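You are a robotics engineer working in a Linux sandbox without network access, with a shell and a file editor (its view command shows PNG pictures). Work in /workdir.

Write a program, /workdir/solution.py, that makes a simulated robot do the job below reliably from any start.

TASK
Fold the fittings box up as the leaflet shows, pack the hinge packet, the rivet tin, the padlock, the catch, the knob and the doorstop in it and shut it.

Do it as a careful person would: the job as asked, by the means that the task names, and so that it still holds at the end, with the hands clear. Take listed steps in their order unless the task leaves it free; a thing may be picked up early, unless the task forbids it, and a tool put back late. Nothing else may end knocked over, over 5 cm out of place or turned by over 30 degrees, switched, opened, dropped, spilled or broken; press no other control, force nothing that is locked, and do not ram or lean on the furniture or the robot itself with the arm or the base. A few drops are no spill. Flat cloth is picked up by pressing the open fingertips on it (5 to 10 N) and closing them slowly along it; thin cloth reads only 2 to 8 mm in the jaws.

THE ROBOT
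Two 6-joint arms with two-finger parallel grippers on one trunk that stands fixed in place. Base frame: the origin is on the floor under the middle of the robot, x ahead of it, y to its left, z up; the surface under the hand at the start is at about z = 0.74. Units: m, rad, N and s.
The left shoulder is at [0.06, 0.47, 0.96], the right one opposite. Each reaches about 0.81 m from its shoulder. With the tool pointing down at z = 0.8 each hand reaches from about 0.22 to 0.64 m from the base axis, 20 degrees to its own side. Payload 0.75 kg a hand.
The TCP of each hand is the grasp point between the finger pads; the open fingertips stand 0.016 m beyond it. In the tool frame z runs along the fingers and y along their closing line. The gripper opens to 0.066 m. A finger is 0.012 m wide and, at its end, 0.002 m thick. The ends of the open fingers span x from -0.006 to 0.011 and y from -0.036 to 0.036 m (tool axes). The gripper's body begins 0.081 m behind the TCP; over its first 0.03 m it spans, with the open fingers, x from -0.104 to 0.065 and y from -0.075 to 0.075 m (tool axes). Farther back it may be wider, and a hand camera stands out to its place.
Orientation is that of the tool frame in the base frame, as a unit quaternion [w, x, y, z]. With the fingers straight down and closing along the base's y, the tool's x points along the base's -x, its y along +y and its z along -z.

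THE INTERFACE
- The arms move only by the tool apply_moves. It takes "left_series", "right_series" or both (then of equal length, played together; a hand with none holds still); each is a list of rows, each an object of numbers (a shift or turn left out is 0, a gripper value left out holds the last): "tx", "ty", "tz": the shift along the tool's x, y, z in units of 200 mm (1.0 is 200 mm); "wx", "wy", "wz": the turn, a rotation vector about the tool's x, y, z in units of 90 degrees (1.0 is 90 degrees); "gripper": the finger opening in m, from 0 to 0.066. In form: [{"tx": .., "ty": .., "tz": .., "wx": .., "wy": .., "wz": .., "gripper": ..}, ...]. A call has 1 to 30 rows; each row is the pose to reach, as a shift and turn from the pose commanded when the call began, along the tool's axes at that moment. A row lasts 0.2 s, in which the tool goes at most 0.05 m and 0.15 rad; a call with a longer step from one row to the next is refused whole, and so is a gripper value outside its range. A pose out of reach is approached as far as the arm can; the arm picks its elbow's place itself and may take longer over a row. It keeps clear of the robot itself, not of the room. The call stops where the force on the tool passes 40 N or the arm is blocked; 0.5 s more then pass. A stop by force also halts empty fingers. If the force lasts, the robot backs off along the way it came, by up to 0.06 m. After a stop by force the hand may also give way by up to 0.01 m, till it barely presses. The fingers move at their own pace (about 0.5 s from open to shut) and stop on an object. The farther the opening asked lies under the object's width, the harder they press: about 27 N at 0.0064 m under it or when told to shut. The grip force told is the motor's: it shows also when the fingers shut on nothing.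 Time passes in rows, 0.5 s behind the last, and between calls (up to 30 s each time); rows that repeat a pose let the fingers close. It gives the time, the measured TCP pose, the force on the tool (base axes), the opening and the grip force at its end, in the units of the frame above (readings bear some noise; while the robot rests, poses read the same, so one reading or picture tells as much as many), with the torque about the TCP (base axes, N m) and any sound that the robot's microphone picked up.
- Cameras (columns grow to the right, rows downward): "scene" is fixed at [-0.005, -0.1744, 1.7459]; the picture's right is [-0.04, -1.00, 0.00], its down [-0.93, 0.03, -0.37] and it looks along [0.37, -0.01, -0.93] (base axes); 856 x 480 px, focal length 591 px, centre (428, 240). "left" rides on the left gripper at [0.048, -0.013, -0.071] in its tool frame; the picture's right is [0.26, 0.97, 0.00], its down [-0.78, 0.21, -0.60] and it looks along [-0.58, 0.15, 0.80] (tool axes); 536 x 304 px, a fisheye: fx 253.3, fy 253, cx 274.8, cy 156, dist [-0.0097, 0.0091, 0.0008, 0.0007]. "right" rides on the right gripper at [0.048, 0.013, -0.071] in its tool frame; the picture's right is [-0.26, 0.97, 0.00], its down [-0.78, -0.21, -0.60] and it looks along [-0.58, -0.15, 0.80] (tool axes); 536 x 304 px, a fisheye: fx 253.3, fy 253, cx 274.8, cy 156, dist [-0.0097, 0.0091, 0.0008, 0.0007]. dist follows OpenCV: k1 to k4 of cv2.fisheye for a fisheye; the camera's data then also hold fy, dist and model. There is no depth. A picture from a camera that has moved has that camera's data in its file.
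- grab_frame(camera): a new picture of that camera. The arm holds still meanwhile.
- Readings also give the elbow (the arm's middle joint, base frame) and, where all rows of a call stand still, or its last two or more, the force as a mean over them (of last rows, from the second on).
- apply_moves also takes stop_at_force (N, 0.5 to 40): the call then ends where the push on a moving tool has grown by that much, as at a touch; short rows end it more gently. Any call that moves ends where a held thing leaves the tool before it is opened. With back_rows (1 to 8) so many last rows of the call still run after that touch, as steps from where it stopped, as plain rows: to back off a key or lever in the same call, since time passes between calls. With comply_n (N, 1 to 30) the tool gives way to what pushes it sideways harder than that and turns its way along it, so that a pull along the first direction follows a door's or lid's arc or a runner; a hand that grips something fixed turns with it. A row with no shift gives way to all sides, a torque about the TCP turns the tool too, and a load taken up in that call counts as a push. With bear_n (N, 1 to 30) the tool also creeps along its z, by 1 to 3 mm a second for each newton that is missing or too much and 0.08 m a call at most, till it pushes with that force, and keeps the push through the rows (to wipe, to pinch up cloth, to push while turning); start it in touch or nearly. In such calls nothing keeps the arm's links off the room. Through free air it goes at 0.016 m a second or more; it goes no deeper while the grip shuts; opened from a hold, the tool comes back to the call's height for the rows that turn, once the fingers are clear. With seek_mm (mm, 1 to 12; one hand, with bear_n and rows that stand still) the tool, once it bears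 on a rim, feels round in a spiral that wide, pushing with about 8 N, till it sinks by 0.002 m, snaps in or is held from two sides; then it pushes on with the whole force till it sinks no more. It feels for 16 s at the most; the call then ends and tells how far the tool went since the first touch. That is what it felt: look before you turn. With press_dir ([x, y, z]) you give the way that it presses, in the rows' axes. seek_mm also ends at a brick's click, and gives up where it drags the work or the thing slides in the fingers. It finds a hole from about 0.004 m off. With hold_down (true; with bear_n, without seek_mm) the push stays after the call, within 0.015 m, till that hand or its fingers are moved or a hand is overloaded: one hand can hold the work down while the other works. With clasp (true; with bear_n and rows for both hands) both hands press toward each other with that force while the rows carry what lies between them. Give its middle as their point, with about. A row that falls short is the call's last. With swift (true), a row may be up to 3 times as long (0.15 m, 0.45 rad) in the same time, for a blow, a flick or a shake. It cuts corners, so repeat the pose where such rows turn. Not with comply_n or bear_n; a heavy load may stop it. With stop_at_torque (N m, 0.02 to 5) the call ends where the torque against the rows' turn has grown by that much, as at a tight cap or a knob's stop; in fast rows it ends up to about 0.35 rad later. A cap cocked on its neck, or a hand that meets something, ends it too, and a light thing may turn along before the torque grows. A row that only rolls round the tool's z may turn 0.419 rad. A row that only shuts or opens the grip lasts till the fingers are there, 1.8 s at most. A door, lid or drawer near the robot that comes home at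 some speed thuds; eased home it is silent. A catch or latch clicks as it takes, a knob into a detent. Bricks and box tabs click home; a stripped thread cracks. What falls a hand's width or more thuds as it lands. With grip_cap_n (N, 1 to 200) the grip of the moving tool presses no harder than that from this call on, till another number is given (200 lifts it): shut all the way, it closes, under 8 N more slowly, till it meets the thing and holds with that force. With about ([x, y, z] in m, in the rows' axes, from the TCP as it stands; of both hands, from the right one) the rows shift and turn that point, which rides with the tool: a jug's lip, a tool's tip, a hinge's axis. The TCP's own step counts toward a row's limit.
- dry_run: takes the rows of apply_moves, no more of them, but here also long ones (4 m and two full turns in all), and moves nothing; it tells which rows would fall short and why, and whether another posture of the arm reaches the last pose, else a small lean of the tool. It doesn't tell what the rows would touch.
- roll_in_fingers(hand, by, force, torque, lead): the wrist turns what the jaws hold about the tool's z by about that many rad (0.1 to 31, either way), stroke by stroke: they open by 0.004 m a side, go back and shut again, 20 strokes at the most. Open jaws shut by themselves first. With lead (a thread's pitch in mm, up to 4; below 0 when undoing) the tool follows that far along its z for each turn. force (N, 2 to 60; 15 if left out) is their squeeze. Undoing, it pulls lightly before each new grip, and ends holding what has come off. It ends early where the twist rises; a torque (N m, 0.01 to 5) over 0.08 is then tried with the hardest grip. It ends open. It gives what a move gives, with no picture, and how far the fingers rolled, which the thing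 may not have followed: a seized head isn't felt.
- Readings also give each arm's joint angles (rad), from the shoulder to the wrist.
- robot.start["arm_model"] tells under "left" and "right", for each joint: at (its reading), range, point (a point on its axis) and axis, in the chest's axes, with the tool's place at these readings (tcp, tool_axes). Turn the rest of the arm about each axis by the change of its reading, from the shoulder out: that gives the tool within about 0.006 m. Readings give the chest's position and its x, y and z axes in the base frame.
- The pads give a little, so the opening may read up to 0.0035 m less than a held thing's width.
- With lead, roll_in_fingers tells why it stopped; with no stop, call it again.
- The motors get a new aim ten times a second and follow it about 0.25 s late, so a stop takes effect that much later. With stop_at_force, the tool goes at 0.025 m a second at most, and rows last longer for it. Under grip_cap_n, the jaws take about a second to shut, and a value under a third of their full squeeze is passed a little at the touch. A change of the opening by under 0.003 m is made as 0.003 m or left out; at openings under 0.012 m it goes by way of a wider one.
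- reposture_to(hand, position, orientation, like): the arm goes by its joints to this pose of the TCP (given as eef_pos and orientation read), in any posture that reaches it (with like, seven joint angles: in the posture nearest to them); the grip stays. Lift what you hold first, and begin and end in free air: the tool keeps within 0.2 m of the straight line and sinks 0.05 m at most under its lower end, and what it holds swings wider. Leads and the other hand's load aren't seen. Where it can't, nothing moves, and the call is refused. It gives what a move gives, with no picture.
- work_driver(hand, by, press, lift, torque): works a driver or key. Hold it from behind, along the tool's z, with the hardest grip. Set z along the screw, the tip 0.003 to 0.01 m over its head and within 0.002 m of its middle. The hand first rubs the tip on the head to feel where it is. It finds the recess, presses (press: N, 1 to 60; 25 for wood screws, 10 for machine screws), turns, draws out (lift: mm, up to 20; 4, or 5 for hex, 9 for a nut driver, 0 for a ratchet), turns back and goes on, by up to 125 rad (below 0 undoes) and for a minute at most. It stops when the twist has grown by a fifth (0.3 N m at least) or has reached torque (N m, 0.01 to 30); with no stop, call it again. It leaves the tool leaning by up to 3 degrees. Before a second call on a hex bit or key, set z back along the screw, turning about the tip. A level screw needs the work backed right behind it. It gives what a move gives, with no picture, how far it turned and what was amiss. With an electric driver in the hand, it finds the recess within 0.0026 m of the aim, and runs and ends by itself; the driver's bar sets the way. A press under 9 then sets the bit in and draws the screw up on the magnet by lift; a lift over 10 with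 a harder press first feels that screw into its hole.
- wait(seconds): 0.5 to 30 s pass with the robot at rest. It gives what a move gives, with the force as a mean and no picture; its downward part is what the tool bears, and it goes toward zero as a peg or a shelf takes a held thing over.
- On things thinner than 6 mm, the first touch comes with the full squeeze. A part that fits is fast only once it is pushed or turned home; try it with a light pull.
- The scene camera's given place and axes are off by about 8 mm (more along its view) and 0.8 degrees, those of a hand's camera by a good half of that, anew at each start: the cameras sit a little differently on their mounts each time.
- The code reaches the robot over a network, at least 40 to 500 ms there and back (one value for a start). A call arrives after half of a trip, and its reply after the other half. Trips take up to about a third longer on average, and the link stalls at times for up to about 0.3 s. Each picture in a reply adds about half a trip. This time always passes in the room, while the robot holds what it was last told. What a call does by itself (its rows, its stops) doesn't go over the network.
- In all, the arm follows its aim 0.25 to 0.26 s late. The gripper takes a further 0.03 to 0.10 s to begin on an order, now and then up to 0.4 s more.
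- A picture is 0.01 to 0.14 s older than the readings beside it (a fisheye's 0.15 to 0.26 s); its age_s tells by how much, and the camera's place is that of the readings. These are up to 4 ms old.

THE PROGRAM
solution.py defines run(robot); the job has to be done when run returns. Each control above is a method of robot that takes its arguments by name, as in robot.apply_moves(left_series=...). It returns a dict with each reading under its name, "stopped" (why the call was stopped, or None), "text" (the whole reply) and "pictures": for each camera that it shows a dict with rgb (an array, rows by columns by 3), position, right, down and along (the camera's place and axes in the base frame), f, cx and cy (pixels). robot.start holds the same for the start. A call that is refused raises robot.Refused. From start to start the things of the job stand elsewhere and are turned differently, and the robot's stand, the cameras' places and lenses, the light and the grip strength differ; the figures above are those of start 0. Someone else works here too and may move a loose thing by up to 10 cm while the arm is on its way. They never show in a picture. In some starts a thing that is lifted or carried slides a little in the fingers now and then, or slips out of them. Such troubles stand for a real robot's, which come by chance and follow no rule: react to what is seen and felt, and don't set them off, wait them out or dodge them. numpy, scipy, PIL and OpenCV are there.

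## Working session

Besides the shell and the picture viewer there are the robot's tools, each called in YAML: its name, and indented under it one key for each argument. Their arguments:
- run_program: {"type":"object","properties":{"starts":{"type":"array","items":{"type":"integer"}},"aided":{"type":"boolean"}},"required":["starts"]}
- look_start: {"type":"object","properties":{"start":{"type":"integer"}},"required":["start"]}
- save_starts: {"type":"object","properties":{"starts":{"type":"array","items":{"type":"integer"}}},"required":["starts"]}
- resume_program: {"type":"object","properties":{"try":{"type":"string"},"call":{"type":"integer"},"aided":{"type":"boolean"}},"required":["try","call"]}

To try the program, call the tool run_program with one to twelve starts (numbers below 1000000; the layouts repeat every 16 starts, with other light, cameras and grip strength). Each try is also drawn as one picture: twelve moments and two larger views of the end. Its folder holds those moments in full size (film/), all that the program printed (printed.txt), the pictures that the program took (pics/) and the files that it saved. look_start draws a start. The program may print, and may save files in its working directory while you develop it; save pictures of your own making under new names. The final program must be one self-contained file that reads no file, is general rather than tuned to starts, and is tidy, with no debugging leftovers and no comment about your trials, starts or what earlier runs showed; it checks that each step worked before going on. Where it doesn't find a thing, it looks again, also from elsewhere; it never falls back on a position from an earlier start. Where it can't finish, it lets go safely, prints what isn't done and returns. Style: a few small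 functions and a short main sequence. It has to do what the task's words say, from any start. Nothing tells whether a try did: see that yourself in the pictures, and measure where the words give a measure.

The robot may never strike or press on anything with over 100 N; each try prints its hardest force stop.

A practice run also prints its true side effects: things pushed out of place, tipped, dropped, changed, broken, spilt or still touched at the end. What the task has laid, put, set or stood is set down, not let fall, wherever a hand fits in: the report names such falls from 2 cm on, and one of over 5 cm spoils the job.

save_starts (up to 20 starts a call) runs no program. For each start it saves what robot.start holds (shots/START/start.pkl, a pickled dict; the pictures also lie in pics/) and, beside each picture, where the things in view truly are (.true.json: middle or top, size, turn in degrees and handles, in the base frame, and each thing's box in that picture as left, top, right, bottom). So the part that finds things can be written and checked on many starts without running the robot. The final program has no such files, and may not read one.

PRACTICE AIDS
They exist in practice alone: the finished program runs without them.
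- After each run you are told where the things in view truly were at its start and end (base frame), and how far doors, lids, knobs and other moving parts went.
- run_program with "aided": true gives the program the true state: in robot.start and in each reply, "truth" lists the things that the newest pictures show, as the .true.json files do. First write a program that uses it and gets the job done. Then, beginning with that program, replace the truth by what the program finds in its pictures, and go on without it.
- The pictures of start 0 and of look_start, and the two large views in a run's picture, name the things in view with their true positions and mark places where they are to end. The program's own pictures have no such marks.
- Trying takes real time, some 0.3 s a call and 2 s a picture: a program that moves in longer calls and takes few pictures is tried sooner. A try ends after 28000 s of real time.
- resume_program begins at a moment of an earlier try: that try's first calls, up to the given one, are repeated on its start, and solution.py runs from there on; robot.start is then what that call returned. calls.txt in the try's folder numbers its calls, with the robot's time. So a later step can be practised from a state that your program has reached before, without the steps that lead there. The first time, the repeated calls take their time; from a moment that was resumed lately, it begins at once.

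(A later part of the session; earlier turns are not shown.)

```bash
cd /workdir && cat src/c_*.py src/d_*.py
```

```text
# ---------------------------------------------------------------- pictures

FINGER = vec((7, -0.5, 18), (7, 4, 18), (12, -0.5, -60), (13, 27, -30), (16, 44, -45), (16, 46, -75))


class View:
    """A picture, the camera that took it, and which of its pixels the robot doesn't hide."""

    def __init__(self, picture):
        u, _, v = np.linalg.svd(vec(picture['right'], picture['down'], picture['along']).T)
        self.position, self.axes = self.told = 1000 * vec(*picture['position']), u @ v
        self.focal = vec(picture['f'], picture.get('fy', picture['f']))
        self.centre = vec(picture['cx'], picture['cy']) - 0.5
        self.fisheye = picture.get('dist')
        self.rgb = np.asarray(picture['rgb'], np.float32)
        red, green, blue = cv2.split(cv2.GaussianBlur(self.rgb, (0, 0), 0.7))
        self.bright = np.log(0.55 * red + 0.45 * green + 12)
        self.tan = np.log((red + green + 16) / (2 * blue + 16))
        self.colour = cv2.merge([self.bright, self.tan, np.log((red + 8) / (green + 8))])
        self.free = np.ones(red.shape, np.uint8)
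        if self.fisheye is not None:
            rows, columns = np.indices(red.shape)
            self.free[np.hypot(columns - self.centre[0], rows - self.centre[1]) > 1.04 * self.focal[0]] = 0

    def stretch(self, angle):
        return 1 + sum(k * angle ** (2 * i + 2) for i, k in enumerate(self.fisheye))

    def pixels(self, points, error=np.zeros(6)):
        p = (points - self.position - error[:3]) @ self.axes @ rotation(error[3:])
        if self.fisheye is None:
            return p[..., :2] / np.maximum(p[..., 2:], 1) * self.focal + self.centre
        angle = np.arctan2(norm(p[..., :2], axis=-1, keepdims=True), p[..., 2:])
        return unit(p[..., :2]) * angle * self.stretch(angle) * self.focal + self.centre

    def rays(self, pixels):
        m = (np.asarray(pixels, float) - self.centre) / self.focal
        radius = norm(m, axis=-1, keepdims=True)
        angle = np.arctan(radius) if self.fisheye is None else radius / self.stretch(radius / self.stretch(radius))
        return np.concatenate([unit(m) * np.sin(angle), np.cos(angle)], -1) @ self.axes.T

    def on_level(self, pixels, z):
        rays = self.rays(pixels)
        return self.position + rays * (z - self.position[2]) / np.minimum(rays[..., 2:], -1e-3)

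    @staticmethod
    def sample(image, pixels, mode=cv2.INTER_LINEAR):
        grid = pixels.astype(np.float32).reshape(len(pixels), -1, 2)
        return cv2.remap(image, grid, None, mode).reshape(pixels.shape[:-1] + image.shape[2:])

    def shows(self, pixels):
        return self.sample(self.free, pixels, cv2.INTER_NEAREST) > 0

    def hull(self, points):
        return cv2.convexHull(np.clip(self.pixels(points), -3000, 3000).round().astype(np.int32))

    def hide(self, points):
        cv2.fillConvexPoly(self.free, self.hull(points), 0)

    def hide_fingers(self, position, axes, width):
        for side in (1, -1):
            corners = (np.vstack([FINGER, FINGER * (-1, 1, 1)]) + (0, width / 2, 0)) * (1, side, 1)
            self.hide(position + np.vstack([corners, *((corners + c) / 2 for c in corners)]) @ axes.T)

    def hide_balls(self, balls):
        ring = vec(*((np.cos(a), np.sin(a)) for a in np.arange(0, 6.2, 0.5)))
        for *centre, radius in balls:
            sight = unit(centre - self.position)
            if sight @ self.axes[:, 2] > 0.3:
                across = unit(np.cross(sight, self.axes[:, 0]))
                self.hide(centre + 1.15 * radius * ring @ vec(across, np.cross(sight, across)))

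    def steps(self, pixels, normals, tangents, reach, kinds, level):
        """Offsets and strengths of what looks like each point's kind of edge, across that edge."""
        offsets = np.arange(-reach - 2, reach + 2.01, 0.5)
        grid = pixels[:, None] + normals[:, None] * offsets[:, None]
        seen = self.shows(grid)

        def fall(image):
            v = sum(self.sample(image, grid + unit(tangents)[:, None] * d) for d in (-1.2, 0, 1.2)) / 3
            return (v[:, 2:-6] + v[:, 3:-5] - v[:, 5:-3] - v[:, 6:-2]) / 2
        light, fluted = fall(self.bright), kinds == FLUTES
        s = np.where(kinds[:, None] == OUTLINE, 2 * fall(self.tan), np.where(level[:, None], light, 0.7 * abs(light)))
        if fluted.any():
            rows = vec(*(self.sample(self.bright, grid[fluted] + tangents[fluted, None] * d) for d in range(-6, 7, 2)))
            ripple = abs(rows[:-2] - 2 * rows[1:-1] + rows[2:])
            s[fluted] = cv2.GaussianBlur(np.median(ripple, 0), (15, 1), 3)[:, 4:-4] - 0.03
        seen = seen[:, :-8] & seen[:, 8:]
        a, b, c = s[:, :-2], s[:, 1:-1], s[:, 2:]
        peak = (b >= a) & (b > c) & (b > 0.035) & seen[:, :-2] & seen[:, 2:]
        where = offsets[5:-5] + 0.25 * (a - c) / np.minimum(a - 2 * b + c, -1e-6)
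        return np.where(peak, where, 0), np.where(peak, np.minimum(b / 0.2, 1), 0)


Fit = namedtuple('Fit', 'box cameras spread score share')


def fit_box(box, views, shift=4, hinges=None, camera=(0.7, 0.004), scales=(6, 4, 2.5, 1.5, 1)):
    """Fits the box's place, some of its hinges and the cameras' errors to the edges in the pictures.

    shift, hinges and camera tell how unsure each is; scales are the pixel distances over which edges attract.
    """
    hinges = hinges or {}
    own = 3 + len(hinges)
    sigma = np.r_[shift, shift, shift / 3, list(hinges.values()), np.tile(np.repeat(camera, 3), len(views))]

    def state(x):
        x = x * sigma
        bent = {name: box.angle(name) + change for name, change in zip(hinges, x[3:])}
        return Box(*box.place + x[:3], {**box.angles, **bent}), x[own:].reshape(-1, 6)

    def measure(k, view, x, scale):
        now, errors = state(x)
        ids, places, kinds = now.edges(view.position + errors[k, :3])
        keep = view.shows(view.pixels(now.carry(BORDER_PANEL[ids], places), errors[k]))
        ids, places, kinds = ids[keep], places[keep], kinds[keep]
        if not len(ids):
            return np.zeros((0, len(x))), *np.zeros((2, 0, 4 * int(2 * scale + 2) - 1)), np.zeros(0)

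        def project(x, nudge=0):
            moved, errors = state(x)
            return view.pixels(moved.carry(BORDER_PANEL[ids], places + nudge), errors[k])
        pixels = project(x)
        along = project(x, 0.1 * BORDER_DIR[ids]) - pixels
        normals = unit(along[:, ::-1] * (1, -1))
        normals *= np.sign(((project(x, 0.1 * np.cross(BORDER_DIR[ids], UP)) - pixels) * normals).sum(1))[:, None]
        slopes = np.zeros((len(ids), len(x)))
        for j in [*range(own), *range(own + 6 * k, own + 6 * k + 6)]:
            slopes[:, j] = ((project(x + 1e-3 * np.eye(len(x))[j]) - pixels) * normals).sum(1) * 1e3
        level = (now.frames()[0][BORDER_PANEL[ids], 2, 2] > 0.97) & (BORDER_HINGE[ids] == 0)
        weights = np.minimum(norm(along, axis=1) * 13, 1) * vec(1, 0.5, 1.5)[kinds]
        return slopes, *view.steps(pixels, normals, 10 * along, int(2 * scale + 2), kinds, level), weights

    x = np.zeros(len(sigma))
    for scale in scales:
        slopes, offsets, strengths, weights = map(np.concatenate, zip(*(
            measure(k, view, x, scale) for k, view in enumerate(views))))
        change = np.zeros(len(x))
        for _ in range(5):
            pull = strengths ** 2 * np.exp(-0.5 * ((offsets - (slopes @ change)[:, None]) / scale) ** 2)
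            total = pull.sum(1)
            match = total / (total + 0.25)
            trust = match * weights / (2 * scale ** 2)
            information = slopes.T @ (slopes * trust[:, None]) + np.eye(len(x))
            change = np.linalg.solve(information, slopes.T @ (trust * (pull * offsets).sum(1) / (total + 1e-9)) - x)
        x = x + change
    spread = np.linalg.inv(information) * np.outer(sigma, sigma)
    return Fit(*state(x), spread, (match - 0.15) @ weights - x @ x / 2, match @ weights / (weights.sum() + 5))


def best(fits):
    return max(fits, key=lambda fit: fit.score)
# ---------------------------------------------------------------- the arms

OPEN = 66.0
TIP = vec(3.5, 0, 17.5)  # the middle of the fingertips in the tool's frame
UPPER_ARM, FOREARM, HAND, KINK = 305.94, 300.0, 199.7, 0.1974
FLANGE = vec((0, 0, 1), (0, 1, 0), (-1, 0, 0))
LIMITS = vec((-3.054, 3.054), (-1.815, 1.221), (0.035, 3.106), (-3.054, 3.054), (-1.832, 2.199), (-3.054, 3.054))
FRICTION = vec(3, 14, 8, 4, 4, 4) / 1000  # rad by which each joint lags behind its command
STIFFNESS = vec(73, 230, 250, 15, 37, 12) * 1000  # N mm per rad
LEVERS = vec(450, 450, 400, 150, 220, 90)  # mm that the hand sweeps per rad
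SAG = vec(0, 34, 21, 0, 0, 0) / 1e6  # rad per mm of lever
FINGER_BALLS = vec((0, 1, 12, 7), (0, 4, 0, 9), (0, 8, -17, 14), (0, 12, -50, 26))
HAND_BALLS = vec((0, -55, -95, 26), (0, -20, -95, 28), (0, 20, -95, 28), (0, 55, -95, 26), (-78, 0, -100, 34),
                 (-45, 0, -105, 28), (50, 0, -80, 24), (0, 0, -135, 38), (0, 0, -170, 35))


class Goal(namedtuple('Goal', 'tip axes width push', defaults=(OPEN, np.zeros(3)))):
    """Where the fingertips are to be, how wide, and with what force they are to push there."""

    def shifted(self, by):
        return Goal(self.tip + by, self.axes, self.width)

    def raised(self, by):
        return self.shifted(UP * by)

    def backed(self, by):
        return self.shifted(-self.axes[:, 2] * by)

    def eased(self):
        return self.raised(0)

    def opened(self, width):
        return self._replace(width=width)

    def pushing(self, force):
        return self._replace(push=self.push + force)


def at(box, p, axes, width=OPEN, finger=0, push=(0, 0, 0)):
    """The goal, given in the box's frame, that puts the lowest edge of the tips, or of one finger's, at a point."""
    axes = box.axes @ axes
    corner = vec(-4.5 * np.clip(8 * axes[2, 0], -1, 1), finger * width / 2, 0)
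    return Goal(box.point(p) - axes @ corner, axes, width, box.axes @ vec(*push))


class Arm:
    """One arm: its kinematics, its calibration, and the commands that make up for its soft joints."""

    def __init__(self, name, start):
        self.name, self.side = name, 1 if name == 'left' else -1
        self.mirror, self.shoulder = np.diag([1., -self.side, 1]), vec(60, 470 * self.side, 960)
        self.offsets, self.sense = np.zeros((2, 6))
        self.cargo, self.holding = np.zeros((0, 4)), None
        self.park = Goal(vec(300, 620 * self.side, 980), tool(-20 * self.side, 5))
        self.read(start)
        self.rest()
        self.command = self.told

    def read(self, reply):
        self.reading = vec(*reply[self.name + '_joint angles'])[[0, 1, 3, 4, 5, 6]]
        w, x, y, z = reply[self.name + '_orientation']
        self.width = float(np.clip(1000 * reply[self.name + '_grip_width'], 0, OPEN))
        self.told = 1000 * vec(*reply[self.name + '_eef_pos']), Rotation.from_quat([x, y, z, w]).as_matrix(), self.width
        self.joints = self.reading + self.offsets
        self.position, self.axes = self.correct(*self.told[:2], self.reading, self.offsets, np.zeros(6))
        self.tip = self.position + self.axes @ TIP

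    def rest(self):
        """Makes the measured pose the goal."""
        self.goal, self.target = Goal(self.tip, self.axes, self.width), self.joints
        self.load, self.bias = np.zeros((2, 6))

    def correct(self, position, axes, reading, offsets, mount):
        """The true pose of something on the hand, from the pose told and the errors of the joints and of its mount."""
        (p0, R0), (p1, R1) = self.forward(reading)[:2], self.forward(reading + offsets)[:2]
        return p1 + R1 @ (R0.T @ (position - p0) + mount[:3]), R1 @ R0.T @ axes @ rotation(mount[3:])

    def forward(self, q):
        """The tool's position and axes, and a point on each joint's axis and that axis."""
        turned = about(2, q[0])
        elbow = turned @ about(1, q[1] + KINK)[:, 2] * UPPER_ARM
        forearm = turned @ about(1, q[1] + q[2] - np.pi / 2)
        wrist, rolled = elbow + forearm[:, 0] * FOREARM, forearm @ about(0, q[3])
        axes = rolled @ about(1, q[4]) @ about(0, q[5]) @ FLANGE
        points = self.shoulder + vec(0 * elbow, 0 * elbow, elbow, wrist, wrist, wrist) @ self.mirror
        turns = vec(UP, turned[:, 1], turned[:, 1], forearm[:, 0], rolled[:, 1], axes[:, 2]) @ self.mirror * -self.side
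        axes = self.mirror @ axes @ self.mirror
        return points[3] + axes[:, 2] * HAND, axes, points, turns

    def solve(self, goal):
        """The joint angles for a goal, and by how many mm it could be missed and still be reached with ease."""
        wrist = self.mirror @ (goal.tip - goal.axes @ (TIP + UP * HAND) - self.shoulder)
        spare = UPPER_ARM + FOREARM - 2 - norm(wrist)
        span = norm(wrist) + min(spare, 0)
        heading = np.arctan2(wrist[1], wrist[0])
        pitch = np.arctan2(norm(wrist[:2]), wrist[2]) - KINK
        pitch -= np.arccos((UPPER_ARM ** 2 + span ** 2 - FOREARM ** 2) / (2 * UPPER_ARM * span))
        bend = np.pi + KINK - np.arccos((UPPER_ARM ** 2 + FOREARM ** 2 - span ** 2) / (2 * UPPER_ARM * FOREARM))
        L = (about(2, heading) @ about(1, pitch + bend - np.pi / 2)).T @ self.mirror @ goal.axes @ self.mirror @ FLANGE.T
        q = vec(heading, pitch, bend, np.arctan2(L[1, 0], -L[2, 0]), np.arccos(np.clip(L[0, 0], -1, 1)),
                np.arctan2(L[0, 1], L[0, 2]))
        read = q - self.offsets
        return q, min(spare, 300 * min((read - LIMITS[:, 0]).min() - 0.03, (LIMITS[:, 1] - read).min() - 0.03,
                                       read[4] - 0.15, 2.4 - abs(read[3])))

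    def ease(self, *goals):
        return min(self.solve(goal)[1] for goal in goals)

    def row(self, q, width, push=np.zeros(3)):
        """The pose to command so that the joints come to q, and push, against their sag and friction."""
        position, axes, points, turns = self.forward(q)
        lever = np.cross(turns, position + axes @ TIP - points)
        load = lever @ push / STIFFNESS
        self.sense = np.clip(self.sense + (q - self.target + load - self.load) / 0.003, -1, 1)
        self.target, self.load = q, load
        sag = -np.cross(turns, position - points)[:, 2] * SAG
        return *self.forward(q - self.offsets - sag + FRICTION * self.sense + self.bias + load)[:2], width

    def series(self, rows):
        """Rows as the robot takes them: relative to the pose last commanded."""
        origin, turn, _ = self.command
        return [dict(zip(('tx', 'ty', 'tz', 'wx', 'wy', 'wz', 'gripper'), map(float, (
            *(position - origin) @ turn / 200, *rotation_vector(turn.T @ axes) * 2 / np.pi,
            np.clip(width, 0, OPEN) / 1000)))) for position, axes, width in rows]

    def balls(self, q=None, width=None, whole=False):
        """Balls (x, y, z, radius) that fill the hand, what it holds and the forearm, or the whole arm."""
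        position, axes, points, _ = self.forward(self.joints if q is None else q)
        finger = FINGER_BALLS + (0, (self.width if width is None else width) / 2, 0, 0)
        hand = np.vstack([finger, finger * (1, -1, 1, 1), HAND_BALLS, self.cargo])
        hand[:, :3] = position + hand[:, :3] @ axes.T
        links = [(*points[3] + (points[2] - points[3]) * t, 40) for t in (0, 0.2, 0.4, 0.6)]
        if whole:
            links += [(*points[2] + (end - points[2]) * t, 62) for end in points[[0, 3]] for t in (0, 0.2, 0.4)]
            links += [(*points[0] + (points[2] - points[0]) * t, 75) for t in (0, 0.2, 0.4)]
        return np.vstack([hand, links])


def gap(balls, others):
    return (norm(balls[:, None, :3] - others[:, :3], axis=2) - balls[:, None, 3] - others[:, 3]).min()


def headroom(balls):
    """How far balls are from the bench and from the robot's trunk."""
    trunk = np.hypot(np.maximum(balls[:, 0] - 180, 0), np.maximum(balls[:, 2] - 870, 0))
    return np.minimum(trunk, balls[:, 2] - BENCH) - balls[:, 3]
```

```bash
cd /workdir && cat src/e_*.py src/f_*.py
```

```text
# ---------------------------------------------------------------- finding things

CELL = 2.5
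MAP = np.stack(np.meshgrid(np.arange(130, 800, CELL), np.arange(-720, 720, CELL), BENCH, indexing='ij'), -1)[:, :, 0]
Fitting = namedtuple('Fitting', 'shape width grip turns spot')


def block(length, width, low, high):
    return vec(*product((-length / 2, length / 2), (-width / 2, width / 2), (low, high)))


def disc(diameter, *heights):
    return vec(*((diameter / 2 * np.cos(a), diameter / 2 * np.sin(a), z) for a in np.arange(16) * np.pi / 8
                 for z in heights))


SHACKLE, RIDGE = block(24, 24, 5, 11) + (27, 0, 0), block(46, 18, 3, 16)
# Each fitting's corners, its width and what the jaws read across it, the turn after which it looks the same again
# (0 if round), and its spot in the box.
FITTINGS = {
    'hinge packet': Fitting(block(79, 25, 0, 20), 25, 24, 180, (-52, -20)),
    'rivet tin': Fitting(disc(39, 0, 20), 39, 38, 0, (52, -33)),
    'padlock': Fitting(block(30, 34, 0, 16), 34, 33, 360, (-2, -25)),
    'catch': Fitting(np.vstack([block(46, 28, 0, 3), RIDGE]), 28, 18, 180, (52, 22)),
    'knob': Fitting(np.vstack([disc(20, 0), disc(30, 15, 21), disc(22, 24)]), 30, 26, 0, (-52, 41)),
    'doorstop': Fitting(np.vstack([disc(34, 0), disc(29, 22)]), 34, 29, 0, (-2, 37))}


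def placed(shape, place):
    """A shape's points when it stands at (x, y, z, yaw)."""
    return shape @ yawed(place[3]).T + place[:3]


def grown(mask, by):
    return cv2.distanceTransform(np.uint8(~mask), cv2.DIST_L2, 5) <= by / CELL


def footprint(name):
    """Points that fill a fitting."""
    shape = np.vstack([FITTINGS[name].shape] + [SHACKLE] * (name == 'padlock'))
    return np.vstack([shape * t + corner * (1 - t) for corner in shape[::1 + len(shape) // 9] for t in (0.15, 0.3, 0.5, 1)])


def cell(points):
    return np.round((points[:, :2] - MAP[0, 0, :2]) / CELL).astype(int)


def cells(points):
    """The map's cells that points lie over."""
    mask, (i, j) = np.zeros(MAP.shape[:2], bool), cell(points).T
    keep = (i >= 0) & (i < mask.shape[0]) & (j >= 0) & (j < mask.shape[1])
    mask[i[keep], j[keep]] = True
    return mask


def covered(view, points):
    """The map's cells that a surface, given by its points, hides in a view."""
    return ~grown(~grown(cells(view.on_level(view.pixels(points), BENCH)), 9), 9)


def search_box(view, box, yaws):
    """Finds the box anywhere on the bench, by its card being brighter and more tan than what surrounds it."""
    pixels = view.pixels(MAP)
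    card, seen = view.sample(view.bright + 3 * np.minimum(view.tan, 0.7), pixels), view.shows(pixels)
    card = np.where(seen, np.clip(card - np.median(card[seen]), -0.5, 0.9), 0.2).astype(np.float32)
    guesses = []
    for yaw in yaws:
        trial = Box(450, 0, yaw, box.angles)
        shape = covered(view, trial.surface())
        rim = grown(shape, 25) & ~shape
        left, top, width, height = cv2.boundingRect(np.uint8(rim))
        pattern = np.float32(shape / shape.sum() - rim / rim.sum())[top:top + height, left:left + width]
        match = cv2.matchTemplate(cv2.copyMakeBorder(card, 40, 40, 40, 40, cv2.BORDER_CONSTANT), pattern, cv2.TM_CCORR)
        _, score, _, (column, row) = cv2.minMaxLoc(match)
        trial.place[:2] += (vec(row - top, column - left) - 40) * CELL
        guesses.append((score, trial))
    guesses = [guess for _, guess in sorted(guesses, key=lambda g: -g[0])[:6]]
    return best(fit_box(guess, [view], 12, scales=(8, 5, 3, 1.5, 1)) for guess in guesses)


def tints(colour):
    """How much each pixel looks like each fitting, from its colour against the bench's."""
    light, yellow, red = np.moveaxis(colour + np.float32((0, 0.22, 0.13)), -1, 0)
    grey = ramp(np.hypot(yellow, 1.5 * red), 0.23, 0.11)
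    return {'hinge packet': ramp(yellow, -0.08, -0.2),
            'rivet tin': ramp(red, -0.03, -0.11) * ramp(abs(yellow - 0.07), 0.22, 0.14),
            'padlock': ramp(yellow - 2.6 * red, 0.15, 0.35) * ramp(yellow + 0.6 * light, 0.38, 0.52),
            'catch': grey * ramp(light, 0.05, 0.25),
            'knob': ramp(red, 0.5, 0.75),
            'doorstop': grey * ramp(light, -0.1, -0.25),
            'steel': grey}


def locate(view, name, place):
    """Fits a fitting's shape to a picture near a place. Gives the place and how well it fits, up to 1."""
    fitting = FITTINGS[name]
    ring = view.pixels(placed(np.vstack([disc(size, 0) for size in (60, 80, 100, 120)]), place))
    if view.shows(ring).sum() < 10:
        return place, 0
    colours = view.sample(view.colour, ring)[view.shows(ring)]
    woody = colours[:, 2] >= np.percentile(colours[:, 2], 30)
    left, top, width, height = cv2.boundingRect(np.int32(np.clip(ring, 0, vec(*view.free.shape[::-1]) - 1)))
    window = np.s_[top:top + height, left:left + width]
    tint, seen = tints(view.colour[window] - np.median(colours[woody], 0)), view.free[window] > 0
    own = np.maximum(tint[name], tint['catch'] * 0.8) if name in ('hinge packet', 'rivet tin') else tint[name]

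    def area(shape, place):
        return cv2.fillConvexPoly(np.zeros(seen.shape, np.uint8), view.hull(placed(shape, place)) - (left, top), 1) > 0

    def shaded(place):
        return area(RIDGE, place) & ~area(RIDGE[1::2], place) if name == 'catch' else ~seen

    def overlap(place):
        body, dim = area(fitting.shape, place) & seen, shaded(place)
        total = (own - 0.45)[body & ~dim].sum() + 0.25 * own[body & dim].sum()
        return total + (tint['steel'][area(SHACKLE, place) & seen].sum() if name == 'padlock' else 0)

    for step in (8, 8, 4, 4, 2, 2, 1, 1, 0.5):
        place = max((place + vec(x, y, 0, 0) * step for x, y in product((0, -1, 1), repeat=2)), key=overlap)
        turns = range(0, fitting.turns, 15) if step > 2 else vec(0, -2, 2) * step
        if fitting.turns:
            place = max((place + vec(0, 0, 0, turn) for turn in turns), key=overlap)
    whole = area(fitting.shape, place)
    body, rim = whole & seen, area(fitting.shape + 9 * unit(fitting.shape * (1, 1, 0)), place) & ~whole & seen
    if body.sum() < 0.5 * cv2.contourArea(view.hull(placed(fitting.shape, place))) or not rim.any():
        return place, 0
    body &= ~shaded(place)
    return place, min(own[body].mean(), 2.5 * tint[name][body].mean()) - 1.5 * max(own[rim].mean() - 0.1, 0)


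def opened(mask, by):
    """A mask without its parts that are narrower than twice some length."""
    return grown(~grown(~mask, by), by)


def around(image):
    """The mean of a map between 25 and 50 mm from each cell."""
    outer, inner = (cv2.blur(np.float32(image), (size, size)) for size in (41, 21))
    return (41 ** 2 * outer - 21 ** 2 * inner) / (41 ** 2 - 21 ** 2)


def find_boards(white):
    """Points on each leaflet's board and stand. A board leans back by 30 degrees from its lower edge."""
    sheets = np.uint8(grown(~grown(~grown(white, 3), 7), 11))
    for outline in cv2.findContours(sheets, cv2.RETR_EXTERNAL, cv2.CHAIN_APPROX_NONE)[0]:
        if cv2.contourArea(outline) * CELL ** 2 < 8000:
            continue
        corners = MAP[tuple(cv2.approxPolyDP(cv2.convexHull(outline), 2, True)[:, 0, ::-1].T)]
        edges = [(a, b) for a, b in zip(corners, np.roll(corners, -1, 0)) if abs(unit(b - a)[1]) > 0.9]
        a, b = min(edges, key=lambda edge: (edge[0] + edge[1])[0] - norm(edge[1] - edge[0]) / 2, default=corners[:2])
        a, b = sorted((a, b), key=lambda end: abs(end[1]))
        along = unit(b - a)
        back = np.cross(along, UP) * np.sign(along[1])
        foot = np.linspace(a - 5 * along, a + (max(norm(b - a), 418) + 5) * along, 54)
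        yield from (foot + back * d + UP * 1.73 * d for d in range(0, 155, 4))
        yield from (foot[[0, -1]] + back * d + UP * z for d in range(0, 200, 8) for z in range(0, int(1.7 * d), 8))


class Room:
    """The bench as a picture shows it: where it is bare, the leaflets' boards and the clutter of other things."""

    def __init__(self, view, box):
        pixels, card = view.pixels(MAP), covered(view, box.surface())
        colour, seen = view.sample(view.colour, pixels), view.shows(pixels)
        self.view, self.wood = view, np.median(colour[grown(card, 60) & ~grown(card, 12) & seen], 0)
        light, yellow, red = cv2.split(cv2.GaussianBlur(colour, (0, 0), 1.2) - self.wood)
        white = seen & (light > 0.1) & (np.hypot(yellow + 0.2, 2 * red + 0.24) < 0.12)
        self.boards = np.vstack([MAP[-1, -1], *find_boards(white)])
        self.hidden = ~seen | covered(view, self.boards)
        plain = (np.hypot(*np.gradient(light)) < 0.045) & (np.hypot(yellow, 2 * red) < 0.13)
        _, patches, sizes, _ = cv2.connectedComponentsWithStats(np.uint8(opened(plain & ~self.hidden & ~card, 12)))
        self.bare = (patches > 0) & (sizes[patches, cv2.CC_STAT_AREA] * CELL ** 2 > 8000)
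        outline = cv2.convexHull(np.argwhere(self.bare)[:, ::-1])
        self.bench = cv2.fillConvexPoly(np.zeros(seen.shape, np.uint8), outline, 1) > 0
        self.clutter = opened(~(plain | grown(card | self.hidden, 10) | grown(~self.bench, 8)), 4)

    def solids(self, places):
        """Points on the boards and on all clutter but the fittings at these places."""
        fittings = [covered(self.view, placed(footprint(name), place)) for name, place in places.items()]
        others = opened(self.clutter & ~grown(np.any([self.clutter & False, *fittings], 0), 12), 5)
        feet = MAP[::3, ::3][others[::3, ::3]]
        points = np.vstack([feet + UP * z for z in (8, 22, 36, 50)] + [self.boards[:1]])
        behind = self.view.on_level(self.view.pixels(points), BENCH)
        return np.vstack([self.boards, points[View.sample(np.uint8(others), cell(behind)[:, ::-1]) > 0]])

    def crop(self, view):
        """Hides all that a view shows beside the bench."""
        points = view.on_level(np.indices(view.free.shape[::-1]).T.reshape(-1, 2), BENCH)
        spots = np.clip(cell(points)[:, ::-1], -9, 9999).reshape(*view.free.shape, 2)
        view.free &= view.sample(np.uint8(grown(self.bench, 8)), spots, cv2.INTER_NEAREST)
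        return view

    def find(self, name):
        """Searches the whole bench for a fitting. Gives its place and how well it fits."""
        colour = self.view.sample(self.view.colour, self.view.pixels(MAP + UP * 15)) - self.wood
        colour[..., 0] -= cv2.medianBlur(np.uint8(np.clip(colour[..., 0] * 80 + 128, 0, 255)), 41) / 80 - 1.6
        tint = tints(colour)[name] * ~self.hidden
        crowd = around(np.maximum(self.clutter, 0.5 * (~self.bench | self.hidden)))
        hope = (cv2.GaussianBlur(tint, (0, 0), 4) - around(tint)) * (1 - crowd) * grown(self.bench, 25)
        found = [(None, 0)]
        for _ in range(4):
            peak = np.unravel_index(hope.argmax(), hope.shape)
            if hope[peak] > 0.1:
                place, score = locate(self.view, name, vec(*MAP[peak], 0))
                found.append((place, score * (1 - crowd[peak])))
            hope[grown(cells(MAP[peak][None]), 35)] = 0
        dbg(found=found[1:])
        return max(found, key=lambda pair: pair[1])
# ---------------------------------------------------------------- moving

def between(a, b, t):
    """The pose that lies a part t of the way from pose a to pose b."""
    return a[0] + (b[0] - a[0]) * t, a[1] @ rotation(rotation_vector(a[1].T @ b[1]) * t)


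def strides(a, b, step, turn):
    """How many steps of some length and turn lie between two poses."""
    return max(norm(b[0] - a[0]) / step, norm(rotation_vector(a[1].T @ b[1])) / turn)


def paced(rows):
    """Each arm's rows, with more put in wherever a step would be longer than the robot allows."""
    result = {arm: [arm.command] for arm in rows}
    for moment in zip(*rows.values()):
        legs = [(series, series[-1], row) for series, row in zip(result.values(), moment)]
        count = 1 + int(max(strides(a, b, 48, 0.145) for _, a, b in legs))
        for series, a, b in legs:
            series += [(*between(a, b, (k + 1) / count), b[2]) for k in range(count)]
    return {arm: series[1:] for arm, series in result.items()}


class Rig:
    """Moves the two arms."""

    def __init__(self, robot):
        self.robot, self.reply, self.clicks = robot, robot.start, 0
        self.left, self.right = self.arms = Arm('left', robot.start), Arm('right', robot.start)

    def other(self, arm):
        return self.right if arm is self.left else self.left

    def call(self, control, **arguments):
        try:
            reply = getattr(self.robot, control)(**arguments)
        except self.robot.Refused as refusal:
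            raise Failed(f'a call was refused: {refusal}')
        self.clicks += ''.join(re.findall('heard.*', reply['text'])).count('click')
        if 'time_s' in reply:
            self.reply = reply
            for arm in self.arms:
                arm.read(reply)
        return reply

    def wait(self, seconds):
        self.call('wait', seconds=seconds)

    def play(self, rows, **options):
        """Sends rows for one arm or both, 30 at a time."""
        while any(rows.values()):
            rows = paced(rows)
            reply = self.call('apply_moves', **options, **{
                arm.name + '_series': arm.series(series[:30]) for arm, series in rows.items()})
            for arm, series in rows.items():
                arm.command = series[:30][-1]
            done, count = 30, max(map(len, rows.values()))
            if 'now the measured one' in reply['text']:
                rows = {arm: rows.get(arm, [arm.command] * count) for arm in self.arms}
                for arm in self.arms:
                    arm.command = arm.told
            if 'left the tool' in (reply['stopped'] or '') and not any(len(arm.cargo) for arm in self.arms):
                done = max(int(re.search(r'row (\d+)', reply['text']).group(1)) - 1, 1)  # card slid out of a pinch
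            elif reply['stopped'] or 'out of reach' in reply['text']:
                for arm in self.arms:
                    arm.rest()
                raise Failed(reply['stopped'] or 'a pose was out of reach')
            rows = {arm: series[done:] for arm, series in rows.items()}

    def move(self, arm, *goals, also=(), step=25, turn=0.11, hold=0, **options):
        """Moves in straight lines through the goals, and the other arm in step with it through its own."""
        paths = {arm: goals, self.other(arm): also} if also else {arm: goals}
        rows = {mover: [] for mover in paths}
        for k in range(len(goals)):
            legs = {mover: (mover.goal, path[min(k, len(path) - 1)]) for mover, path in paths.items()}
            count = max(max(strides(a, b, step, turn), norm(b.push - a.push) / 6, 1) for a, b in legs.values())
            for mover, (a, b) in legs.items():
                for t in np.linspace(0, 1, int(count + 1.99))[1:]:
                    q = mover.solve(Goal(*between(a, b, t)))[0]
                    rows[mover].append(mover.row(q, b.width, a.push + (b.push - a.push) * t))
                mover.goal = b
        self.play({mover: series + series[-1:] * hold for mover, series in rows.items()}, **options)

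    def grip(self, arm, width, rows=4, **options):
        self.move(arm, arm.goal.opened(width), hold=rows - 1, **options)

    def settle(self, arm, tolerance=1.5):
        """Corrects the command until the fingertips have got to their goal."""
        for _ in range(3):
            if norm(arm.tip - arm.goal.tip) < tolerance:
                return
            error = np.where(abs(arm.target - arm.joints) > 0.0015, arm.target - arm.joints, 0)
            arm.bias = arm.bias + error * np.where(np.sign(error) * arm.sense > 0.5, 1, 0.5)
            arm.sense = np.where(error, np.sign(error), arm.sense)
            self.move(arm, arm.goal)

    def route(self, arm, goal, obstacles):
        """Joint angles to pass on the way to a goal: the shortest of some raised and widened ways that is clear."""
        tree, others = cKDTree(obstacles), self.other(arm).balls(whole=True)

        def clearance(q, width):
            balls = arm.balls(q, width)
            room = min((tree.query(balls[:, :3])[0] - balls[:, 3]).min(), headroom(balls).min())
            return min(room, gap(balls, others) - 8), balls[0, :3]

        def via(end, height, shift=(0, 0)):
            tip = vec(*end.tip[:2] + vec(*shift) * (1, arm.side), max(end.tip[2], BENCH + height))
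            return np.clip(arm.solve(end._replace(tip=tip))[0], *(LIMITS + (0.12, -0.12)).T + arm.offsets)

        def danger(way):
            worst = 0
            for k, (a, b) in enumerate(zip(way, way[1:])):
                for t in np.linspace(0, 1, int(abs(b - a) @ LEVERS / 30) + 2)[1:]:
                    clear, place = clearance(a + (b - a) * t, goal.width if k else arm.goal.width)
                    worst = max(worst, min(20, *(c - 3 + 0.2 * norm(place - p) for c, p in ends)) - clear)
            return worst

        first, last = arm.target, arm.solve(goal)[0]
        ends = clearance(first, arm.goal.width), clearance(last, goal.width)
        ways = [[first, first, last]] + [
            [first, via(arm.goal, height), via(arm.goal, height, shift), via(goal, height, shift), via(goal, height), last]
            for height in (70, 110, 160, 220, 290) for shift in ((0, 0), (-50, 0), (0, 90), (-50, 180))]
        tried = []
        for way in sorted(ways, key=lambda way: (abs(np.diff(way, axis=0)) @ LEVERS).sum()):
            tried.append((danger(way), way))
            if not tried[-1][0]:
                break
        worst, way = min(tried, key=lambda pair: pair[0])
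        dbg(route=(arm.name, len(tried), worst, [round(c) for c, _ in ends]))
        if worst > 25:
            raise Failed('no way is clear')
        return way

    def swing(self, arm, way, goal):
        """Moves by the joints along a way to a goal."""
        rows, arm.bias = [], np.zeros(6)
        for k, (a, b) in enumerate(zip(way, way[1:])):
            poses = [arm.forward(q)[:2] for q in np.linspace(a, b, 9)]
            pace = max(strides(*leg, 35, 0.125) for leg in zip(poses, poses[1:]))
            if pace > 0.005 or k == len(way) - 2:
                steps = np.linspace(a, b, int(max(8 * pace, abs(b - a).max() / 0.2)) + 2)[1:]
                rows += [arm.row(q, goal.width if k else arm.goal.width) for q in (*steps, b)]
        arm.goal = goal
        self.play({arm: rows})
```

```bash
cd /workdir && cat src/g_*.py src/h_*.py
```

```text
# ---------------------------------------------------------------- looking

Sighting = namedtuple('Sighting', 'arm reading told seen weight round')
ERRORS = np.r_[np.tile(np.repeat((0.05, 0.05, 6, 0.008), 3), 2), np.repeat((8, 0.014), 3)]
WIDE = (34, 24, 16, 10, 6, 4, 2.5, 1.5, 1)
WALLS = ('far side', 'near side', 'far front ear', 'near front ear', 'front', 'top', 'inner')


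class Job(Rig):
    """The robot, and what it knows of its own errors, the box, the fittings and the room."""

    def __init__(self, robot):
        super().__init__(robot)
        self.box, self.room, self.places, self.packed = Box(0, 0), None, {}, set()
        self.solids, self.locked, self.tucked = np.zeros((1, 3)), False, False
        self.errors, self.sightings, self.rounds = np.zeros(30), [], []

    def camera(self, arm, reading, told, errors):
        """The true pose of an arm's camera, or of the scene camera."""
        if arm is None:
            return told[0] + errors[24:27], told[1] @ rotation(errors[27:30])
        return arm.correct(*told, reading, *errors[12 * self.arms.index(arm):][:12].reshape(2, 6))

    def view(self, arm=None):
        """A new picture from an arm's camera, or from the scene camera."""
        name = arm.name if arm else 'scene'
        view = View(self.call('grab_frame', camera=name)['pictures'][name])
        view.position, view.axes = self.camera(arm, arm and arm.reading, view.told, self.errors)
        for each in self.arms:
            if each is arm:
                view.hide_fingers(arm.position, arm.axes, arm.width)
            else:
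                view.hide_balls(each.balls(whole=True))
        return view

    def sight(self, arm=None):
        """Notes where a camera sees itself over the flat blank, and calibrates anew."""
        view = self.view(arm)
        fit = best(fit_box(self.box, [view], 0.01, camera=(8, 0.05 if arm else 0.014), scales=WIDE[k:]) for k in range(4))
        dbg(sight=(arm, view, fit))
        if fit.share < 0.36:
            return False
        error = fit.cameras[0]
        seen = self.box.local(view.position + error[:3]), self.box.axes.T @ view.axes @ rotation(error[3:])
        spread = fit.spread[3:, 3:] + np.diag(np.repeat((0.7, 0.003 if arm else 0.0005), 3) ** 2)
        weight = np.linalg.inv(np.linalg.cholesky(spread))
        self.sightings.append(Sighting(arm, arm and arm.reading, view.told, seen, weight, len(self.rounds) - 1))
        self.calibrate()
        return True

    def calibrate(self):
        """Finds the errors, and the blank's place in each round, that agree best with all sightings."""
        def misfit(x):
            misses = [x[:30] / ERRORS]
            for s in self.sightings:
                position, axes = self.camera(s.arm, s.reading, s.told, x)
                box = Box(*x[30 + 3 * s.round:][:3])
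                miss = s.weight @ np.r_[position - box.point(s.seen[0]), rotation_vector(s.seen[1].T @ box.axes.T @ axes)]
                misses.append(miss / (1 + miss @ miss / 50) ** 0.35)
            return np.concatenate(misses)
        scale = np.r_[ERRORS, np.tile((8, 8, 1), len(self.rounds))]
        x = least_squares(misfit, np.concatenate([self.errors, *self.rounds]), x_scale=scale, max_nfev=6).x
        dbg(misfit=misfit(x))
        self.errors, self.rounds = x[:30], list(x[30:].reshape(-1, 3))
        self.box.place = self.rounds[-1].copy()
        for arm, offsets in zip(self.arms, x[:24].reshape(2, 12)[:, :6]):
            arm.target, arm.offsets = arm.target + offsets - arm.offsets, offsets
            arm.read(self.reply)
            position, axes = arm.forward(arm.target)[:2]
            arm.goal = arm.goal._replace(tip=position + axes @ TIP, axes=axes)

    def loose(self, doubt):
        """The hinges that may have moved since they were last seen."""
        return {name: doubt for name, angle in self.box.angles.items() if angle and not (self.locked and name in WALLS)}

    def look(self, *arms, scan=(), shift=4):
        """Fits the box anew to the hands' pictures. scan gives the angles to try for hinges that have been moved."""
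        views, scan = [self.view(arm) for arm in arms], dict(scan)
        guesses = [self.box.bent(dict(zip(scan, angles))) for angles in product(*scan.values())]
        loose = {**self.loose(3), **dict.fromkeys(scan, 7)}
        if len(guesses) > 3:
            rough = [fit_box(guess, views, shift, dict.fromkeys(scan, 7), scales=(6, 2.5)) for guess in guesses]
            guesses = [fit.box for fit in sorted(rough, key=lambda fit: -fit.score)[:3]]
        fit = best(fit_box(guess, views, shift, loose, scales=(6, 3, 1.5, 1)) for guess in guesses)
        if fit.share < 0.33 or shift > 4:
            fit = best([fit, *(fit_box(fit.box, views, 12, loose, scales=WIDE[k:]) for k in range(4))])
        dbg(look=(arms, scan, fit))
        if fit.share < 0.2:
            raise Failed('the box is not where it was expected')
        self.box = fit.box

    def obstacles(self, but=None):
        """Points on everything that the arms must keep clear of."""
        fittings = [placed(footprint(name), place) for name, place in self.places.items() if name != but]
        return np.vstack([self.box.surface(), self.solids, *fittings])

    def travel(self, arm, goal):
        """Takes an arm to a goal through free air. The other one makes room unless it is holding the box."""
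        if goal is not arm.park and not self.other(arm).holding:
            self.park(self.other(arm))
        if arm.ease(goal) < -3:
            raise Failed('a pose is out of reach')
        self.swing(arm, self.route(arm, goal, self.obstacles()), goal)

    def park(self, *arms):
        for arm in arms or self.arms:
            if norm(arm.goal.tip - arm.park.tip) > 60:
                self.travel(arm, arm.park)


# ---------------------------------------------------------------- getting ready

def survey(job, upset=False):
    """Finds the box, the room and the loose fittings in a picture of the whole bench."""
    job.park()
    view = job.view()
    guesses = job.box, search_box(view, job.box, range(-180, 180, 4)).box
    fit = best(fit_box(guess, [view], 6, job.loose(6)) for guess in guesses)
    for name in job.loose(6) if upset else ():
        guesses = [fit.box.bent({name: angle}) for angle in range(1, 100, 14)]
        other = best(fit_box(guess, [view], 3, {**job.loose(3), name: 7}, scales=(3, 1.5, 1)) for guess in guesses)
        fit = other if other.score > fit.score + 2 else fit
    if fit.share < 0.3:
        raise Failed('the box is not in sight')
    job.box, job.room = fit.box, Room(view, fit.box)
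    for name in FITTINGS.keys() - job.packed:
        job.places[name], score = job.room.find(name)
        dbg(item=(name, job.places[name], score))
        if score < 0.45:
            del job.places[name]
    job.solids = job.room.solids(job.places)
    dbg(look=((), None, fit))


def viewpoint(job, arm, azimuth, lean, roll):
    """A free pose with this orientation from which the arm's camera looks at the blank, if there is one."""
    axes, solids = tool(azimuth * arm.side, lean) @ yawed(roll * arm.side), cKDTree(job.solids)
    for v, u in product((90, 0, 150, -90, -170), (0, -60, 60)):
        goal = Goal(job.box.point((u, v * arm.side - 50 * (arm is job.right), 0)) - axes @ (-100, 0, 115), axes)
        q, ease = arm.solve(goal)
        balls = arm.balls(q)
        if ease > 20 and min((solids.query(balls[:, :3])[0] - balls[:, 3]).min(), headroom(balls).min()) > 40:
            return goal


def calibrate(job, orientations):
    """Calibrates both arms and the scene camera by looking at the flat blank from several sides."""
    survey(job)
    earlier = list(job.sightings)
    job.rounds.append(job.box.place.copy())
    try:
        job.sight()
        for arm in job.arms:
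            for goal in filter(None, (viewpoint(job, arm, *orientation) for orientation in orientations)):
                job.travel(arm, goal)
                job.sight(arm)
            if sum(sighting.arm is arm for sighting in job.sightings) < 2:
                raise Failed(f'the {arm.name} camera does not find the box')
        survey(job)
        if norm(job.box.place - job.rounds[-1]) > 6:
            raise Failed('the box has moved')
    except Failed:
        job.sightings = earlier
        job.rounds.pop()
        raise
# ---------------------------------------------------------------- carrying fittings

Plan = namedtuple('Plan', 'arm take put place')


def grasp(name, place, turn, lean, tilt=0):
    """The open fingers round a fitting, turned against its length, leaning along and tilted across the jaws."""
    axes, width = tool(place[3] + turn, lean), FITTINGS[name].width + 24
    tip = place[:3] + UP * (6 + 0.3 * abs(tilt)) - 4.5 * axes[:, 0] + 6 * axes[:, 2] * (1, 1, 0)
    return Goal(tip, rotation(yawed(place[3] + turn)[:, 0] * np.radians(tilt)) @ axes, width)


def plan(job, name, targets):
    """The way to take a fitting and put it on one of some targets that leaves the most room and reach to spare."""
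    fitting, tree = FITTINGS[name], cKDTree(job.obstacles(but=name))

    def spare(arm, goal):
        ease = arm.ease(goal, goal.backed(45))
        if ease < 0:
            return -100
        balls = np.vstack([arm.balls(arm.solve(end)[0], goal.width) for end in (goal, goal.backed(25))])
        room = tree.query(balls[:, :3])[0] - balls[:, 3] - 10 * (balls[:, 3] > 20)
        return min(ease, room.min() + 6, headroom(balls)[balls[:, 3] > 20].min() - 10, 12)

    found = [(-np.inf, None)]
    for arm, lean in product(job.arms, range(0, 41, 8)):
        takes = [(spare(arm, goal) - abs(tilt) / 3, turn, goal)
                 for turn in range(0, 360, 180 if fitting.turns else 20)
                 for tilt in ((0, -10, 10, -20, 20) if fitting.turns else (0,))
                 for goal in [grasp(name, job.places[name], turn, lean, tilt)]]
        for worth, turn, take in sorted(takes, key=lambda option: -option[0])[:4]:
            for place, cost in targets if worth > -15 else ():
                put = grasp(name, place, turn * bool(fitting.turns), lean).opened(fitting.width + 9)
                twist = norm(rotation_vector(take.axes.T @ put.axes))
                if worth + 12 - lean / 8 - cost - twist > max(value for value, _ in found):
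                    found.append((worth + spare(arm, put) - lean / 8 - cost - twist, Plan(arm, take, put, place)))
    value, chosen = max(found, key=lambda option: option[0])
    dbg(plan=(name, value, chosen))
    return chosen if value > -15 else None


def approach(job, name, targets):
    """Hovers over a fitting until the hand's camera has seen it where it is to be taken. Gives the plan."""
    chosen = None
    for _ in range(7):
        if name not in job.places:
            survey(job)
            continue
        if not (chosen := plan(job, name, targets)):
            raise Failed(f'the {name} is out of reach')
        arm, expected = chosen.arm, job.places[name]
        job.travel(arm, chosen.take.backed(45))
        job.settle(arm)
        job.places[name], score = locate(job.room.crop(job.view(arm)), name, expected)
        change = job.places[name] - expected
        dbg(item=(name, job.places[name], score))
        if score < 0.5:
            del job.places[name]
        elif norm(change[:2]) < 6 and abs(np.sin(np.radians(change[3]))) < 0.12:
            return chosen._replace(take=chosen.take.shifted(change[:3]))
    raise Failed(f'the {name} was not found')


def carry(job, name, targets):
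    """Picks a fitting up and sets it down on one of some targets."""
    def check():
        if not fitting.grip - 7 < arm.width < fitting.width + 5:
            arm.cargo = arm.cargo[:0]
            raise Failed(f'the {name} is not in the fingers')

    fitting, (arm, take, put, place) = FITTINGS[name], approach(job, name, targets)
    job.move(arm, take.backed(20), take, step=12)
    job.settle(arm)
    job.grip(arm, 0, 6)
    dbg(held=(name, arm.width))
    check()
    body = placed(fitting.shape * 0.75, job.places.pop(name))
    arm.cargo = np.c_[(body - arm.position) @ arm.axes, np.full(len(body), 8)]
    job.move(arm, take.raised(40).opened(0), step=15)
    check()
    job.travel(arm, put.raised(65).opened(0))
    job.settle(arm, 2)
    check()
    job.move(arm, put.raised(8).opened(0), step=15)
    job.settle(arm, 2)
    job.move(arm, put.raised(-1).opened(0), step=4)
    check()
    job.places[name], arm.cargo = place, arm.cargo[:0]
    job.grip(arm, max(arm.width + 9, put.width))
    job.move(arm, arm.goal.raised(25), arm.goal.raised(65), step=15)


def bare_spots(job, name, keep_free, near):
    """Targets on bare bench for a fitting, each with a cost that grows with its distance from a point."""
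    free = job.room.bare & ~keep_free & ~grown(cells(job.obstacles(but=name)), 5)
    room = cv2.distanceTransform(np.uint8(free), cv2.DIST_L2, 5) * CELL - norm(footprint(name)[:, :2], axis=1).max()
    cost = norm(MAP - near, axis=2) / 25 - np.minimum(room, 20) / 4 + np.where(room < 4, 1000, 0)
    spots = []
    while len(spots) < 14 and cost.min() < 500:
        spots.append((MAP.reshape(-1, 3)[cost.argmin()], cost.min()))
        cost[norm(MAP - spots[-1][0], axis=2) < 45] = 1000
    return [(vec(*spot, yaw), cost - spots[0][1]) for spot, cost in spots for yaw in range(0, 360, 45)]


def clear_way(job, places):
    """Moves the fittings that lie where the box will be slid, on its way to some places, aside."""
    way = [job.box.place, *places]
    steps = np.vstack([np.linspace(a, b, 12) for a, b in zip(way, way[1:])])
    swept = grown(cells(np.vstack([Box(*place, job.box.angles).surface() for place in steps])), 25)
    for name in FITTINGS:
        if name in job.places and (cells(placed(footprint(name), job.places[name])) & swept).any():
            carry(job, name, bare_spots(job, name, grown(swept, 8), job.places[name][:3]))


def pack(job, name):
    """Puts a fitting on its spot in the box, by way of a nearer place on the bench if the hand needs that."""
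    def spots():
        return [(vec(*job.box.point((*FITTINGS[name].spot, 3)), job.box.place[2] + turn), 0) for turn in (90, -90)]

    if name in job.packed:
        return
    if name in job.places and not plan(job, name, spots()):
        near = vec(400, 330 * np.sign(job.places[name][1]), BENCH)
        carry(job, name, bare_spots(job, name, grown(cells(job.box.surface()), 50), near))
    carry(job, name, spots())
    job.packed.add(name)
```

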